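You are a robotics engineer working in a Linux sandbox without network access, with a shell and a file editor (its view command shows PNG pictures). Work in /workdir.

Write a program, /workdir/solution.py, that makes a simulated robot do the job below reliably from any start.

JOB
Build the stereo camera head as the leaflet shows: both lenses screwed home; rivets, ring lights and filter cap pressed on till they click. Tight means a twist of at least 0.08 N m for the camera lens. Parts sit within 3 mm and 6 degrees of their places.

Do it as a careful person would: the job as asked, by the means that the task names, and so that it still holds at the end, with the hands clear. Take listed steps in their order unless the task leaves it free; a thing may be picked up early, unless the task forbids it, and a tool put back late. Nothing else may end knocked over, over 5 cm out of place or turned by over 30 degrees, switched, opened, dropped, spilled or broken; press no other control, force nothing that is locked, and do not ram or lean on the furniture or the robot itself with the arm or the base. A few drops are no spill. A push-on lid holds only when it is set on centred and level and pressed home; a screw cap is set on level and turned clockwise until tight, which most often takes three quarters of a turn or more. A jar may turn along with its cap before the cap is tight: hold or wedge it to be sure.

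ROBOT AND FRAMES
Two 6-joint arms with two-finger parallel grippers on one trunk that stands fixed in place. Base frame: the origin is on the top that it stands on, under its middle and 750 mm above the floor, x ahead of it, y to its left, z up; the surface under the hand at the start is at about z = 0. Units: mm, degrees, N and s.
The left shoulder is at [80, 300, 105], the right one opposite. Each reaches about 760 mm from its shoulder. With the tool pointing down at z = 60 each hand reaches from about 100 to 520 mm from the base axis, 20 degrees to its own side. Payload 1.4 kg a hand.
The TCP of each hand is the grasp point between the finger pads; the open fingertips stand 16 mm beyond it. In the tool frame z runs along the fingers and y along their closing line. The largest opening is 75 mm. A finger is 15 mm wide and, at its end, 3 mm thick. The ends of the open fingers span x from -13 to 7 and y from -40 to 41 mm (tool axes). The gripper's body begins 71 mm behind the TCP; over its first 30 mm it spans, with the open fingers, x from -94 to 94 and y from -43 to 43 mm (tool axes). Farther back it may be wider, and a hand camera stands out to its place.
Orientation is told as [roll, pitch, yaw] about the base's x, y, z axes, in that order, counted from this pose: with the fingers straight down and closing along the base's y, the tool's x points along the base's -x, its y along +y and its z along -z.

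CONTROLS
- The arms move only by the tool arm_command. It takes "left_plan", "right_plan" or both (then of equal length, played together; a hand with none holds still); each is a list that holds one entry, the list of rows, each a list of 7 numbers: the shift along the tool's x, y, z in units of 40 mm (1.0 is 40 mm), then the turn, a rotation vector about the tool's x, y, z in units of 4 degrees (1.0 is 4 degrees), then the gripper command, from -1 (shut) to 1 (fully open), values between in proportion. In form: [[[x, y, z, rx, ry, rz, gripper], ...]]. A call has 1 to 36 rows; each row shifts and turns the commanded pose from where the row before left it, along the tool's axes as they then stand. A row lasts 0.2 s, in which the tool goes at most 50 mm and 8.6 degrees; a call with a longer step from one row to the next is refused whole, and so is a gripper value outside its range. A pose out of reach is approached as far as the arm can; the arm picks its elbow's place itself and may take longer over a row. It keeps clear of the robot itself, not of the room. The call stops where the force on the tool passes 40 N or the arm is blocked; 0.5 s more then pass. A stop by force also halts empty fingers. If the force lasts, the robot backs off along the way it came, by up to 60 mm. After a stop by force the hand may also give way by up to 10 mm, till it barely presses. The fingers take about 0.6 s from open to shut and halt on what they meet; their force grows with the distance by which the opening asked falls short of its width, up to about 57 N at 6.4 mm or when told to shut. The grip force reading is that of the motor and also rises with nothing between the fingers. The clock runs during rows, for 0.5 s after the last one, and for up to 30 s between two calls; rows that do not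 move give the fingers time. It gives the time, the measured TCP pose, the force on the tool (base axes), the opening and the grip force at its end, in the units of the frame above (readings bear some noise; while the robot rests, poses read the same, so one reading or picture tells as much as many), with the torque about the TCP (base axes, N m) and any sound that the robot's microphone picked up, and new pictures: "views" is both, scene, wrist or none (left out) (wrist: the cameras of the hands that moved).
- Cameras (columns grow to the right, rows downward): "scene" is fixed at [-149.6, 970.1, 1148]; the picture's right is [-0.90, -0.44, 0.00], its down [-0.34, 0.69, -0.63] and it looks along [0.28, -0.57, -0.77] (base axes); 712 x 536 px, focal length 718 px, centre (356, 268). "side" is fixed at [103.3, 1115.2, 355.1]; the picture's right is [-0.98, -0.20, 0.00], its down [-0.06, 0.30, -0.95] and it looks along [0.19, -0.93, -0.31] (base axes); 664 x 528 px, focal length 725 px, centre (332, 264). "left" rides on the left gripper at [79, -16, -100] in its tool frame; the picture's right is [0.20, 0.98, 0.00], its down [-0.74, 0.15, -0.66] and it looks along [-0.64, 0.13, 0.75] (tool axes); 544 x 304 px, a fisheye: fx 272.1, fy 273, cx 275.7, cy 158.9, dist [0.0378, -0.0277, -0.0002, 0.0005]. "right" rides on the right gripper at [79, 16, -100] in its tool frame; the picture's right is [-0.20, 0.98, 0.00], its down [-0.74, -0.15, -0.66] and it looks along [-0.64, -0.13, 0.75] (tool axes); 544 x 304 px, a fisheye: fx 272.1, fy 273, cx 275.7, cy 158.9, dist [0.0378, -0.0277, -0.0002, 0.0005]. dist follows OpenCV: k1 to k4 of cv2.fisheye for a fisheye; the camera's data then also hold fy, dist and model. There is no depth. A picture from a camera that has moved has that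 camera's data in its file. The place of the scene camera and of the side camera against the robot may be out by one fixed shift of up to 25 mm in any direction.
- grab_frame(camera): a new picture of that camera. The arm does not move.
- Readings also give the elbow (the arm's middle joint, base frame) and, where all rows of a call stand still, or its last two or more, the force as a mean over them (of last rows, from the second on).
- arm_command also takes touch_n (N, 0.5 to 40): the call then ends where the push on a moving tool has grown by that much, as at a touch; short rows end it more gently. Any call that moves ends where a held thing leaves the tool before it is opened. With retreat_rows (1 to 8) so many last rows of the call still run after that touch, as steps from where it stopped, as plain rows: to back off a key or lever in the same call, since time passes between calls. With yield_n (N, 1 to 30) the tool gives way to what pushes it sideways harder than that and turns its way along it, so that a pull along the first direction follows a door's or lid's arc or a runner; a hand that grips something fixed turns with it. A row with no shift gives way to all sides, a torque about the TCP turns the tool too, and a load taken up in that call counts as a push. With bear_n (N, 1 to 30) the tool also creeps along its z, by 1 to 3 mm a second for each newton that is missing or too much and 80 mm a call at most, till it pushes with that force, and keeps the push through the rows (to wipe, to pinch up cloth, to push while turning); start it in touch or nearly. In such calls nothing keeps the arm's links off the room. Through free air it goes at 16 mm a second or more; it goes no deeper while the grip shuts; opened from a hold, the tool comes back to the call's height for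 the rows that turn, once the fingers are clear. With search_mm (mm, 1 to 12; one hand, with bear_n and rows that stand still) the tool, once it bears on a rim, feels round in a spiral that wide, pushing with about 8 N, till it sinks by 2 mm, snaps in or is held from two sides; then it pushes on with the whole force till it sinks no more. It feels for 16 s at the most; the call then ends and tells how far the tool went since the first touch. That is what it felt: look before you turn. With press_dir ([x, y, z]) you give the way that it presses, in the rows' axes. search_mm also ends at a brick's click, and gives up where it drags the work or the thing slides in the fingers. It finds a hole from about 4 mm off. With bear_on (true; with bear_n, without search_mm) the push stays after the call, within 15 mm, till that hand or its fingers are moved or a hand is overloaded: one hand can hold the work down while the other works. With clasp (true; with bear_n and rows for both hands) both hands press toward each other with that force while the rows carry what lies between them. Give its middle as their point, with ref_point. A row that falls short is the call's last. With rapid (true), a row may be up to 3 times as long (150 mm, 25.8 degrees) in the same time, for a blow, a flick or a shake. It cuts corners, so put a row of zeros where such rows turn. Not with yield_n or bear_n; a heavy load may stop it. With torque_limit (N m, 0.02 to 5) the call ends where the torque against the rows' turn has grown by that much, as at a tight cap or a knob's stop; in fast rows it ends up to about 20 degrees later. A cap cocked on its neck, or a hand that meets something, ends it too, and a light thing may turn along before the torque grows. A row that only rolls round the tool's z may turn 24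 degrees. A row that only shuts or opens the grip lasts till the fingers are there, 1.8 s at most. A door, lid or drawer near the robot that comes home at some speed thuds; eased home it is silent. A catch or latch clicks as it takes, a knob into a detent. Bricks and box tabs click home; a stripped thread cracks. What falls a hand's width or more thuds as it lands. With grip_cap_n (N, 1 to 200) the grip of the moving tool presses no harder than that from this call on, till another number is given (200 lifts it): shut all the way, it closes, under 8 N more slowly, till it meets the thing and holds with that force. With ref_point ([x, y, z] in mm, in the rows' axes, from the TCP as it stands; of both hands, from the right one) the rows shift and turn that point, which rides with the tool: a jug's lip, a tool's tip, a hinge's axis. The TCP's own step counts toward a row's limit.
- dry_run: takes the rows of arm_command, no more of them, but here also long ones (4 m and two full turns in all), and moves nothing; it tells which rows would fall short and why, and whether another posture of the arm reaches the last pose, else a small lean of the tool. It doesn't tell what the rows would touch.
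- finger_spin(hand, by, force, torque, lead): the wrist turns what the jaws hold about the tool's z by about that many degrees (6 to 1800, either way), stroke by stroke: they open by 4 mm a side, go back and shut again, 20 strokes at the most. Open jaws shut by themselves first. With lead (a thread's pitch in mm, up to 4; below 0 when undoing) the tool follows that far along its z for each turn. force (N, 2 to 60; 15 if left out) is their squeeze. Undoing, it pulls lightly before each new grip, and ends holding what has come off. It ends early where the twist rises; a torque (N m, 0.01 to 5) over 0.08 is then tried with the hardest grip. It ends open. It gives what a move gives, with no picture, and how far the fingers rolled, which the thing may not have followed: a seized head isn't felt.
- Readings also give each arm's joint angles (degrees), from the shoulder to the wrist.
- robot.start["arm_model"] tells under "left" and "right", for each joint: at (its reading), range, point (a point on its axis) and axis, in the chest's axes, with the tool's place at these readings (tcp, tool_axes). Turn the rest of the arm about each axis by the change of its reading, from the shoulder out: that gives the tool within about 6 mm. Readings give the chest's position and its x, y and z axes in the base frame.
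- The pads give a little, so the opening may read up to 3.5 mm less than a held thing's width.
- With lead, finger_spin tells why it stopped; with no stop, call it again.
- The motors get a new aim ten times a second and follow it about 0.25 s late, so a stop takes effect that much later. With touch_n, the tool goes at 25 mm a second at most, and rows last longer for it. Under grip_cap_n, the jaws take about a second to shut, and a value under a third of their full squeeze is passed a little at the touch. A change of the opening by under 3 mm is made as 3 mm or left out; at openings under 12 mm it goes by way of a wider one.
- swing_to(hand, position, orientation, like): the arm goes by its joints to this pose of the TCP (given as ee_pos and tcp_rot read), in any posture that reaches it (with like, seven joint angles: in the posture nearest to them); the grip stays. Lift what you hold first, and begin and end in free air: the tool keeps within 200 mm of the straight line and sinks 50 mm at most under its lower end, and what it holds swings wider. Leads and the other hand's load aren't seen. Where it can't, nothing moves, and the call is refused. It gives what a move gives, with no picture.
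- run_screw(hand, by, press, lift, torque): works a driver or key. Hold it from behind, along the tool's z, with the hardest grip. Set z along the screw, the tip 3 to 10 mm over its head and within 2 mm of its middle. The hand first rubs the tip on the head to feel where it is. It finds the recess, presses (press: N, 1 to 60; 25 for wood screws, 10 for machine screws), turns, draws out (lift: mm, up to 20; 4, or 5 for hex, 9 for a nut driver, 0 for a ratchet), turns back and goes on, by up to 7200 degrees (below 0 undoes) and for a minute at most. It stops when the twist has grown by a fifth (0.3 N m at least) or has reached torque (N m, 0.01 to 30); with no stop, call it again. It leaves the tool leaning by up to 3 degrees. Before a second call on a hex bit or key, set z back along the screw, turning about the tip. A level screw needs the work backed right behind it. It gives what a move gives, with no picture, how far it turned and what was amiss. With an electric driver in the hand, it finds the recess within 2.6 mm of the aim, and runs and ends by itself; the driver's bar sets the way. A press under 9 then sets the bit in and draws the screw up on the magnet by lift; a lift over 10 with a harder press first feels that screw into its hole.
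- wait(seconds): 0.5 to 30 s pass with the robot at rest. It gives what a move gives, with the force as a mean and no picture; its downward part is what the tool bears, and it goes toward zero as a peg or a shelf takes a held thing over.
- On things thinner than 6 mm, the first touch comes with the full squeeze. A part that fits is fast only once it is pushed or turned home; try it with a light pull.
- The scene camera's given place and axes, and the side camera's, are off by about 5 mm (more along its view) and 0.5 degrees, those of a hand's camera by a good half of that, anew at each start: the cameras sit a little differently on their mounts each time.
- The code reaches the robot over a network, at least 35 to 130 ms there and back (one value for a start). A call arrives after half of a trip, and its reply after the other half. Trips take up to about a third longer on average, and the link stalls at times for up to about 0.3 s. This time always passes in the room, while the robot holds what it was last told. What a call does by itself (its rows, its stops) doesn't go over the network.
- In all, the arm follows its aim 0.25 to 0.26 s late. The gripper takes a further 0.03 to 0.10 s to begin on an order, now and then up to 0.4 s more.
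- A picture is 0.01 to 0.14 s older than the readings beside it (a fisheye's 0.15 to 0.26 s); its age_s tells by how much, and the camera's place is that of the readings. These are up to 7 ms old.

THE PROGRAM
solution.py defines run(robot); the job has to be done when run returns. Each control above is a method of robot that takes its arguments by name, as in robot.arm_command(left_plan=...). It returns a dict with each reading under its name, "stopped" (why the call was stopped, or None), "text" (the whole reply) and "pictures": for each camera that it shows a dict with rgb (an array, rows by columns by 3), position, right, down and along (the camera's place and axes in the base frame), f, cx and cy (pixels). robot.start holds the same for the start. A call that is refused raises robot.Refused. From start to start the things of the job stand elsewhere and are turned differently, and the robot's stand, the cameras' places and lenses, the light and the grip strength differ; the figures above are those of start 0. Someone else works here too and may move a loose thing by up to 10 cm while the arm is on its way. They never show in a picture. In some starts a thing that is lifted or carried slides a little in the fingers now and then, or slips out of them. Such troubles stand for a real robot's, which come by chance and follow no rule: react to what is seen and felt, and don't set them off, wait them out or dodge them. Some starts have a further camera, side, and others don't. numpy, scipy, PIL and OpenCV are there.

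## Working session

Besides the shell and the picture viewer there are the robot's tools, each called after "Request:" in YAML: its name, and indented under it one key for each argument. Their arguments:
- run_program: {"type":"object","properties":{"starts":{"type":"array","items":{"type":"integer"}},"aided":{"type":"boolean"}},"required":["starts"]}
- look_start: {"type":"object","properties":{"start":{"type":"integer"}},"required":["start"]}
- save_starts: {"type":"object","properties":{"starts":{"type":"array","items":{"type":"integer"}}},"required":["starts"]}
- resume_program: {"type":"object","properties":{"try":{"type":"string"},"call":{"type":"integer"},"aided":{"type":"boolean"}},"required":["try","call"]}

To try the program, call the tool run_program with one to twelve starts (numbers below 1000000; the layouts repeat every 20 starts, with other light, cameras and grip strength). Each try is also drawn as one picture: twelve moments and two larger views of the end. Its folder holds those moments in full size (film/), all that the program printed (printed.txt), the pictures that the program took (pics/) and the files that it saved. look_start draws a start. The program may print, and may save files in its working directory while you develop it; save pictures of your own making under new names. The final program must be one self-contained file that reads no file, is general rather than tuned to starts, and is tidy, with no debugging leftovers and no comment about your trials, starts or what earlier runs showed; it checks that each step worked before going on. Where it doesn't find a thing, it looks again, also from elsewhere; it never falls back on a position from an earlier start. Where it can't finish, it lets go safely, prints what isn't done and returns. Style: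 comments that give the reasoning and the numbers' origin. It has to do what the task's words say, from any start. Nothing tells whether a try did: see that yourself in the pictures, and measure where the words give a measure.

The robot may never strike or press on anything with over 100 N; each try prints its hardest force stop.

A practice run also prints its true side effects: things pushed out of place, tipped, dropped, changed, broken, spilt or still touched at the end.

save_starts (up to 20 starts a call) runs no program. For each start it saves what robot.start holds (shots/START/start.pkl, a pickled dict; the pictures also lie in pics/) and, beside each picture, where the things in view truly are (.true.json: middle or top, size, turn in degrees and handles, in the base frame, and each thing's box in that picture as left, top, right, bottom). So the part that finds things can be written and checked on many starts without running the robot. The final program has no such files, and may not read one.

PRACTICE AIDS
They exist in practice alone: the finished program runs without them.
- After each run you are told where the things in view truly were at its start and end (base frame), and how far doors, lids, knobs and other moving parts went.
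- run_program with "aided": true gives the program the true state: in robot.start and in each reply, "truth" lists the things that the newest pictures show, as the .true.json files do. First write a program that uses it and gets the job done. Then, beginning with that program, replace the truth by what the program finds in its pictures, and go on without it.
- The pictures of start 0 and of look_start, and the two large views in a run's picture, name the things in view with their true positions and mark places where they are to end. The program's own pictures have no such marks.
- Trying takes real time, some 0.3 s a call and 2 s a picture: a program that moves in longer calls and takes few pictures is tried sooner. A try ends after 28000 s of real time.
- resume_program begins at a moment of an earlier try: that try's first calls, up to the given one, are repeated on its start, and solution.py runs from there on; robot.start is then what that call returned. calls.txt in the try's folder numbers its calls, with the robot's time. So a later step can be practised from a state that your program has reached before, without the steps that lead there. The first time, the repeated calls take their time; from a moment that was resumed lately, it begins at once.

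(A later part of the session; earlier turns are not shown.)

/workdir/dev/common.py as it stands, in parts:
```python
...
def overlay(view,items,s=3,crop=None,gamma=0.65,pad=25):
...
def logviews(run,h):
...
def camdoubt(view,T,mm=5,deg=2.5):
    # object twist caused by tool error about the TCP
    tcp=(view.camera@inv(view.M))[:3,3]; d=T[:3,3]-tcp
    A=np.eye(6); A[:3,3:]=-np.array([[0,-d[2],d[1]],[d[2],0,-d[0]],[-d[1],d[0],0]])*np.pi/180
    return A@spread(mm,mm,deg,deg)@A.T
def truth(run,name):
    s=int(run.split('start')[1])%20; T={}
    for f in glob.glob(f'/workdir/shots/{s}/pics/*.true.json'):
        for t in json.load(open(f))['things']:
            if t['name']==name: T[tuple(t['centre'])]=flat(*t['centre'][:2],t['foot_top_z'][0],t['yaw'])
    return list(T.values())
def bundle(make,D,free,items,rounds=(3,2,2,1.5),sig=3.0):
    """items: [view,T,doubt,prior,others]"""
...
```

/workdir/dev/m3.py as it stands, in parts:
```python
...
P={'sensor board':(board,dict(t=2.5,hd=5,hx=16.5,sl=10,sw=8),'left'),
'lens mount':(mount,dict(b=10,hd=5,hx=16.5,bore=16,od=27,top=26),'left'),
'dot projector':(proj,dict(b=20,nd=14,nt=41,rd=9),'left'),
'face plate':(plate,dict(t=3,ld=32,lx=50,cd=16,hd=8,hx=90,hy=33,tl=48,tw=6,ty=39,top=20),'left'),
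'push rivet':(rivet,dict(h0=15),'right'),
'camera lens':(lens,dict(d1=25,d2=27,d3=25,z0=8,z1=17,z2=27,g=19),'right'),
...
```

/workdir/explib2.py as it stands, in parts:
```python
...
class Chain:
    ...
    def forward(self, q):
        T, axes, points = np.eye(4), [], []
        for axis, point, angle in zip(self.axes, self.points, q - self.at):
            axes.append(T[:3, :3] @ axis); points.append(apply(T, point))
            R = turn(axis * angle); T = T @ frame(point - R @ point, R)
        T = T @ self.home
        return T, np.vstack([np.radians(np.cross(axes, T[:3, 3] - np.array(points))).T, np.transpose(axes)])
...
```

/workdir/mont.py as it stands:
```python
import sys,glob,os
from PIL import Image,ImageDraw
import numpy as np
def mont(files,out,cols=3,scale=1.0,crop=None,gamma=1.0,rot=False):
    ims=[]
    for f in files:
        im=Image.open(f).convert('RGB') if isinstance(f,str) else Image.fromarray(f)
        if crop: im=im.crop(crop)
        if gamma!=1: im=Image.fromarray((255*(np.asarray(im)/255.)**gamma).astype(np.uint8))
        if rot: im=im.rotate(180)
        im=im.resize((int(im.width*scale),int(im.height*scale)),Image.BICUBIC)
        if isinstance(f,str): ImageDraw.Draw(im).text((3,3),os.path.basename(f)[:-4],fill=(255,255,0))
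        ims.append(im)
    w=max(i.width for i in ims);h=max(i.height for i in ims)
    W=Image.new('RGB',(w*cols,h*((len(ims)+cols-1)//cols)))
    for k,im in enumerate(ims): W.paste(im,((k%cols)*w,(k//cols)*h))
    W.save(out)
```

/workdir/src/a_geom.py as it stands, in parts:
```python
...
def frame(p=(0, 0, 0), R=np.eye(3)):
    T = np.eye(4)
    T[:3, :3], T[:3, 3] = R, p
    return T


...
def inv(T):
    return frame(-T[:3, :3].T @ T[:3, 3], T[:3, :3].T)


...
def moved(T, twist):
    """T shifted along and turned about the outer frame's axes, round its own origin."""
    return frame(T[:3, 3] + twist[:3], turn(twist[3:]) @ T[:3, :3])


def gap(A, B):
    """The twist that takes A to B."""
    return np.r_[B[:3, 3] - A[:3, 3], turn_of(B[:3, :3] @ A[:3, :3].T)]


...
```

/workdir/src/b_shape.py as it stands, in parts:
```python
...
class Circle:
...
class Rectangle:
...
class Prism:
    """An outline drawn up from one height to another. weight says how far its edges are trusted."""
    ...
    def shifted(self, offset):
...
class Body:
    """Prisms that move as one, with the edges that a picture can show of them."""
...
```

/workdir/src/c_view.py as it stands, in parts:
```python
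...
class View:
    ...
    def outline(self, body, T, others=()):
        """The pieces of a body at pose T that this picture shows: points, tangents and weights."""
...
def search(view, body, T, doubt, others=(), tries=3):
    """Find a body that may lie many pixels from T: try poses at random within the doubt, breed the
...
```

```bash
cd /workdir/dev; cat > k2.py <<'E'
from common import *
from scipy.optimize import least_squares
exec(open('/workdir/explib2.py').read().split('def rpose')[0])
OUT=pickle.load(open('/workdir/tmp/k1.pkl','rb'))
for s,(T,rows) in OUT.items():
    K=Chain(pickle.load(open(f'/workdir/shots/{s}/start.pkl','rb')),'left')
    rows=[r for r in rows if r['share']>0.62]; print('start',s,len(rows))
    for use in ['off','tool','off tool','off tool gain','off tool back','off tool gain back']:
        def res(x):
            off,tool,H,gain,back=x[:6],x[6:12],x[12:15],x[15:21],x[21:27]; out=[]
            for r in rows:
                q=r['q']+off*('off' in use)+gain*('gain' in use)*(r['q']-rows[0]['q'])/50+back*('back' in use)*np.sign(r['qa']-r['q'])
                true=K.forward(q)[0]@moved(np.eye(4),tool*('tool' in use))
                seen=moved(T,np.r_[H[:2],0,0,0,H[2]])@inv(r['pose'])@r['read']
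                out.append(gap(true,seen)*[1,1,1,3,3,3])
            return np.r_[np.ravel(out),x*0.1,H*0.5]
        f=least_squares(res,np.zeros(27)); e=f.fun[:6*len(rows)].reshape(-1,6)/[1,1,1,3,3,3]; x=f.x
        print('%-20s'%use,e.std(0),'off',x[:6],'tool',x[6:12],*(['gain',x[15:21]] if 'gain' in use else []),*(['back',x[21:]] if 'back' in use else []))
E
python k2.py
```

```text
start 4 48
off                  [0.91 0.74 0.64 0.27 0.23 0.17] off [ 0.39 -1.62  0.25 -5.16 -2.2  -0.09] tool [ 0.  0.  0. -0.  0.  0.]
tool                 [2.22 1.93 2.1  1.95 1.82 0.46] off [0. 0. 0. 0. 0. 0.] tool [-5.7  -2.74 -3.13  1.59 -5.34  2.24]
off tool             [0.45 0.66 0.61 0.16 0.15 0.17] off [ 0.43 -1.28  1.68 -6.57 -2.18 -0.06] tool [-0.41 -0.28 -7.63  0.02 -0.47  0.28]
off tool gain        [0.47 0.58 0.51 0.16 0.2  0.21] off [ 0.39 -2.    1.38 -5.39 -2.18 -0.07] tool [ 0.19 -0.29 -3.2   0.04 -0.46  0.3 ] gain [ 0.86  0.83 -0.16 -1.29 -0.49 -0.33]
off tool back        [0.45 0.58 0.57 0.15 0.15 0.15] off [ 0.45 -1.37  1.65 -6.44 -2.17 -0.05] tool [-0.47 -0.37 -7.16  0.04 -0.48  0.34] back [-0.09  0.01 -0.03 -0.07 -0.05 -0.05]
off tool gain back   [0.44 0.51 0.5  0.16 0.2  0.19] off [ 0.41 -1.99  1.45 -5.49 -2.17 -0.07] tool [ 0.27 -0.37 -3.56  0.05 -0.46  0.36] gain [ 0.92  0.84 -0.09 -1.01 -0.32 -0.36] back [-0.09  0.   -0.02 -0.05 -0.04 -0.01]
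start 0 46
off                  [0.95 0.92 0.71 0.19 0.28 0.16] off [ 0.74 -0.85  0.2   0.8   2.64  1.33] tool [ 0.  0.  0. -0. -0. -0.]
tool                 [0.89 0.93 0.85 0.68 0.99 0.2 ] off [0. 0. 0. 0. 0. 0.] tool [ 1.36  0.92 -3.98 -1.92  0.06 -2.05]
off tool             [0.44 0.72 0.63 0.16 0.19 0.17] off [ 0.71 -0.16  0.94 -0.41  2.71  0.77] tool [ 0.72 -0.49 -6.75  0.08 -0.31 -0.39]
off tool gain        [0.43 0.64 0.6  0.15 0.15 0.15] off [ 0.74  0.05 -0.24  0.63  2.7   0.8 ] tool [ 0.55 -0.46 -2.77  0.07 -0.33 -0.44] gain [-0.36  0.07  0.19 -0.96 -0.43  0.17]
off tool back        [0.43 0.41 0.58 0.12 0.17 0.12] off [ 0.68  0.07  0.68 -0.39  2.71  0.74] tool [ 1.12 -0.63 -6.88  0.07 -0.31 -0.25] back [-0.14 -0.04  0.02 -0.04 -0.05 -0.05]
off tool gain back   [0.38 0.36 0.56 0.12 0.14 0.1 ] off [ 0.71  0.18 -0.17  0.41  2.71  0.77] tool [ 1.14 -0.6  -3.72  0.06 -0.31 -0.31] gain [-0.14  0.19  0.26 -0.73 -0.2   0.1 ] back [-0.13 -0.05  0.   -0.02 -0.06 -0.06]
start 7 47
off                  [0.73 0.88 0.68 0.27 0.2  0.17] off [-0.99 -0.63  0.55  2.07  2.03  1.59] tool [-0. -0. -0. -0.  0.  0.]
tool                 [1.3  0.99 0.88 0.74 1.04 0.2 ] off [0. 0. 0. 0. 0. 0.] tool [ 3.    0.39 -2.4  -1.49  1.52 -2.3 ]
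off tool             [0.67 0.57 0.65 0.26 0.19 0.17] off [-1.05 -0.17  1.11  1.13  2.01  0.93] tool [ 0.66 -0.63 -4.74 -0.05 -0.12 -0.45]
off tool gain        [0.66 0.5  0.63 0.2  0.19 0.17] off [-1.01  0.59 -0.21  1.64  2.    0.92] tool [ 0.47 -0.6  -3.22 -0.07 -0.1  -0.46] gain [-0.88 -0.59  0.27 -0.44  0.05  0.18]
off tool back        [0.57 0.51 0.61 0.22 0.17 0.13] off [-1.07  0.03  0.72  1.34  2.01  0.88] tool [ 0.92 -0.69 -4.05 -0.07 -0.14 -0.35] back [-0.11 -0.06  0.03 -0.06 -0.07 -0.04]
off tool gain back   [0.56 0.44 0.6  0.18 0.17 0.14] off [-1.04  0.63 -0.14  1.54  2.    0.88] tool [ 0.79 -0.67 -3.67 -0.07 -0.12 -0.36] gain [-0.68 -0.47  0.25 -0.21  0.57  0.11] back [-0.1  -0.04  0.02 -0.05 -0.1  -0.04]
```

```bash
cd /workdir/dev; cat > c6.py <<'E'
from common import *
exec(open('/workdir/explib2.py').read().split('def rpose')[0])
A=[]
for run,s in [('007_start4',4),('007_start1',1)]:
    K=Chain(pickle.load(open(f'/workdir/shots/{s}/start.pkl','rb')),'left')
    log=[e for e in pickle.load(open(f'/workdir/runs/{run}/log.pkl','rb'))[2:] if e['tag'][-1]!='+']
    L=np.array([(inv(K.forward(e['qa'])[0])@K.forward(e['q'])[0])[:3,3] for e in log]); A.append(L)
    L=L.reshape(7,10,3); L=L-L.mean(0); 
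    print(np.round(L[:,:,0],1)); print(np.round(L[:,:,1],1))
    L=L-L.mean(1,keepdims=True)
    print([e['tag'] for e in log[:10]]); print(L.std(0).T)
E
python c6.py
```

```text
[[ 1.5  0.7  0.8  1.2  1.   1.3  0.8  1.   1.2  1.1]
 [ 1.1  0.5  1.3  1.2  0.3  1.4  0.4  1.8  1.4  1.6]
 [-0.1  1.   1.3  0.3  0.2 -0.   0.8  0.2  0.2  0.7]
 [ 0.4  0.3 -0.   0.3  0.2 -0.3  0.1 -0.1 -0.3 -0.5]
 [-0.6 -0.3  0.3 -0.  -0.  -0.2  0.5 -1.1 -0.3  0.3]
 [-0.6 -0.7 -2.2 -1.1 -0.9 -0.8 -1.5 -0.7 -1.2 -1.3]
 [-1.7 -1.5 -1.5 -1.9 -0.7 -1.4 -1.1 -1.1 -1.1 -1.9]]
[[-1.1 -0.5  0.1 -0.7 -0.2 -1.  -0.9 -1.1 -1.2 -1.6]
 [-1.9 -1.6 -0.9 -1.2 -0.9 -0.7 -0.5 -1.  -0.3 -0.4]
 [ 0.3 -0.6 -0.4  0.  -0.1 -0.1 -0.4 -0.4 -0.4 -1.2]
 [-0.2 -0.7 -0.1 -1.  -0.6 -0.2 -0.7  0.4  0.1  0.7]
 [ 0.3  1.1  0.1  1.2  0.6  0.3  0.7  0.9  0.7  0.9]
 [ 0.4  1.4  0.5  1.   1.1  0.7  0.7  0.5  0.7  1.1]
 [ 2.1  1.   0.7  0.8  0.1  0.9  1.1  0.7  0.4  0.6]]
['r1.5_1', 'r1.5_3', 'r1.5_8', 'r3_2', 'r3_6', 'r3_16', 'e3', 'd1', 'd2', 'd3']
[[0.44 0.37 0.57 0.24 0.42 0.3  0.44 0.49 0.24 0.38]
 [0.69 0.43 0.42 0.39 0.41 0.19 0.26 0.3  0.35 0.61]
 [0.65 0.86 0.27 0.69 0.4  0.3  0.54 0.2  0.41 0.47]]
[[ 1.1  1.1  1.2  0.6  1.1  0.9  0.9  0.8  1.2  0.3]
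 [ 0.8 -0.2  0.4  1.1  0.6  0.2  0.3  1.   1.1  1.8]
 [ 0.   0.2  0.5  0.1  0.9  0.3  0.2  1.1  0.8  0.6]
 [ 0.2  0.6 -0.1  0.1 -0.5  0.   0.1  0.5 -0.5 -0.6]
 [-0.1 -0.5  0.1 -0.7 -0.3  0.1 -0.3 -1.5 -1.  -1. ]
 [-0.9 -0.6 -0.9  0.2 -0.4 -1.2 -0.2 -1.2 -0.8 -1.1]
 [-1.2 -0.7 -1.1 -1.4 -1.6 -0.4 -1.  -0.6 -0.8 -0.1]]
[[-0.5 -0.9 -0.3 -1.3 -0.5 -0.4 -0.8 -0.5 -0.8 -0.9]
 [-1.1 -0.8 -1.5 -1.2 -1.4 -0.1 -0.2 -0.3 -0.6 -0.1]
 [ 0.1 -0.4 -0.3  0.1  0.  -0.  -0.2 -0.4 -0.3 -1.2]
 [-1.2  0.5 -0.5 -0.8  0.3 -0.3 -0.  -0.3  0.2  0.4]
 [ 0.8  0.7  1.   0.5  0.6  0.1  0.6  1.5  0.3 -0.2]
 [ 0.8  0.3  0.5  1.6  0.3 -0.2  0.1  0.   1.   1.2]
 [ 1.   0.6  1.   1.1  0.6  0.9  0.5 -0.1  0.3  0.9]]
['r1.5_1', 'r1.5_3', 'r1.5_8', 'r3_2', 'r3_6', 'r3_16', 'e3', 'd1', 'd2', 'd3']
[[0.29 0.45 0.28 0.47 0.41 0.4  0.28 0.53 0.34 0.64]
 [0.46 0.3  0.39 0.59 0.33 0.44 0.29 0.53 0.28 0.64]
 [0.58 0.39 0.44 0.92 0.53 0.56 0.38 0.46 0.42 0.47]]
```

```bash
cd /workdir
cd dev; cat > m4.py <<'E'
from m3 import *
def layout(s,names,ref):
    Ts=[(n,T) for n in names for T in truth(f'x_start{s}',n)]; R=[T for n,T in Ts if n==ref]
    F=frame(np.r_[np.mean([T[:2,3] for T in R],0),0],R[0][:3,:3]); return F,[(n,(inv(F)@T)[:3,3]) for n,T in Ts]
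FIT={'sensor board':dict(t=2.4,hd=5.2,hx=16.5,sl=10,sw=8),'lens mount':dict(b=11.7,hd=5.3,hx=16.5,bore=16.4,od=27,top=26),'dot projector':dict(b=21.3,nd=13.7,nt=40,rd=8.8),'push rivet':dict(h0=16),'filter cap':dict(h=14.6),'camera lens':dict(d1=24.4,d2=26.5,d3=24,z0=6,z1=12,z2=27.3,g=18.2)}
for h,names,ref,D in [('left',['sensor board','lens mount','dot projector'],'lens mount',dict(L=210,W=230,x=-32,y=85,rim=12,wall=4)),('right',['push rivet','filter cap','camera lens','ring light'],'push rivet',dict(L=210,W=215,x=0,y=80,rim=12,wall=4))]:
    F,L=layout(4,names,ref); print(L)
    def make(d):
        pr=[Prism(Rectangle(d['L'],d['W'],d['x'],d['y']),0,4,weight=1),Prism(Rectangle(d['L'],d['W'],d['x'],d['y']),4,d['rim'],[Rectangle(d['L']-2*d['wall'],d['W']-2*d['wall'],d['x'],d['y'])])]
        for n,p in L: pr+=[q.shifted(p) for q in (P[n][0](FIT[n]).prisms if n in FIT else [Prism(Circle(48),0,11.7,[Circle(28)])])]
        return Body(pr)
    B=make(D); items=[]; parts=Body(B.prisms[2:])
    for s,run in [(4,'004_start4'),(0,'005_start0'),(7,'005_start7'),(12,'005_start12'),(14,'005_start14')]:
        T=layout(s,names,ref)[0]
        for v in logviews(run,h)[0]:
            if len(v.outline(parts,T)[0])<200: continue
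            d=camdoubt(v,T,6,3); f=search(v,parts,T,d)
            if f.share>0.55: items.append([v,f.pose,d,T,()])
    print(len(items)); D=bundle(make,D,list(D),items,(12,10,8,6,4,3,2,2),sig=10); B=make(D)
    mont([overlay(i[0],[(B,i[1])],2) for i in items[1:8:2]],'/workdir/tmp/%s.png'%h,2,0.85)
E
python m4.py
```

```text
[('sensor board', array([-73.33,  62.42,  16.  ])), ('sensor board', array([16.75, 61.71, 16.  ])), ('lens mount', array([-32.53,   0.2 ,   4.  ])), ('lens mount', array([32.53, -0.2 ,  4.  ])), ('dot projector', array([-96.6 ,   0.56,   4.  ]))]
25
L=210.92(0.07) W=243.81(0.12) x=-30.16(0.03) y=93.02(0.06) rim=10.91(0.03) wall=1.83(0.02) share 0.59
[('push rivet', array([-75. ,  -0.5,   6. ])), ('push rivet', array([-25. ,  -0.5,   6. ])), ('push rivet', array([25. ,  0.5,  6. ])), ('push rivet', array([75. ,  0.5,  6. ])), ('filter cap', array([68. , 82.5,  4. ])), ('camera lens', array([-60. ,  81.5,   6. ])), ('camera lens', array([ 6. , 81.5,  6. ])), ('ring light', array([-49. , 147.5,   4. ])), ('ring light', array([ 47. , 148.5,   4. ]))]
35
L=209.26(0.06) W=211.37(0.09) x=0.49(0.03) y=84.36(0.06) rim=11.75(0.04) wall=3.46(0.02) share 0.53
```

View /workdir/tmp/right.png

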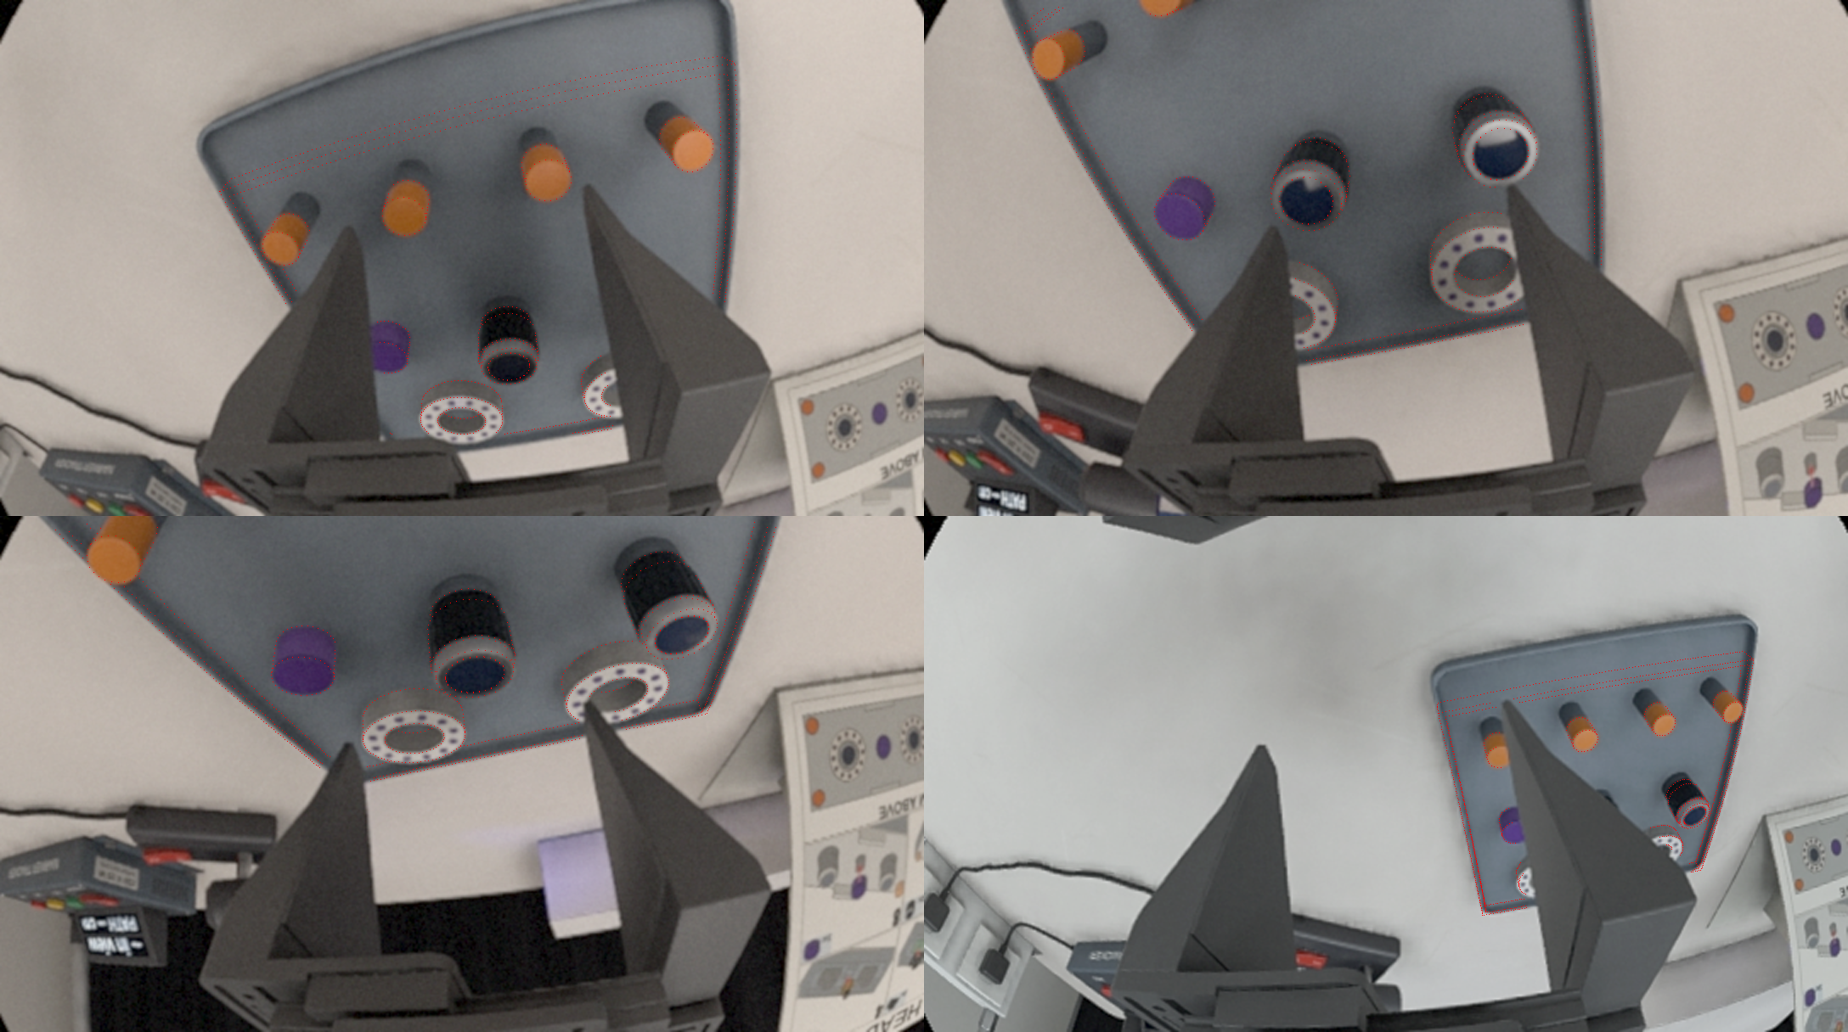

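```bash
cd /workdir/dev; sed -i 's/dict(L=210,W=215,x=0,y=80,rim=12,wall=4)/dict(L=210,W=240,x=0,y=70,rim=11.5,wall=3)/; s/dict(L=210,W=230,x=-32,y=85,rim=12,wall=4)/dict(L=210,W=240,x=-30,y=91,rim=11.5,wall=3)/; s/(12,10,8,6,4,3,2,2)/(4,4,3,3,2,2)/' m4.py; python m4.py | grep share; cd ..; python -c "
from mont import *
mont(['tmp/left.png','tmp/right.png'],'tmp/a.png',1,0.8)"
```

```text
L=209.06(0.06) W=240.64(0.11) x=-29.16(0.03) y=91.46(0.05) rim=11.37(0.03) wall=1.61(0.02) share 0.62
L=208.74(0.04) W=238.49(0.05) x=1.02(0.02) y=69.58(0.03) rim=11.50(10.00) wall=3.00(10.00) share 0.66
```

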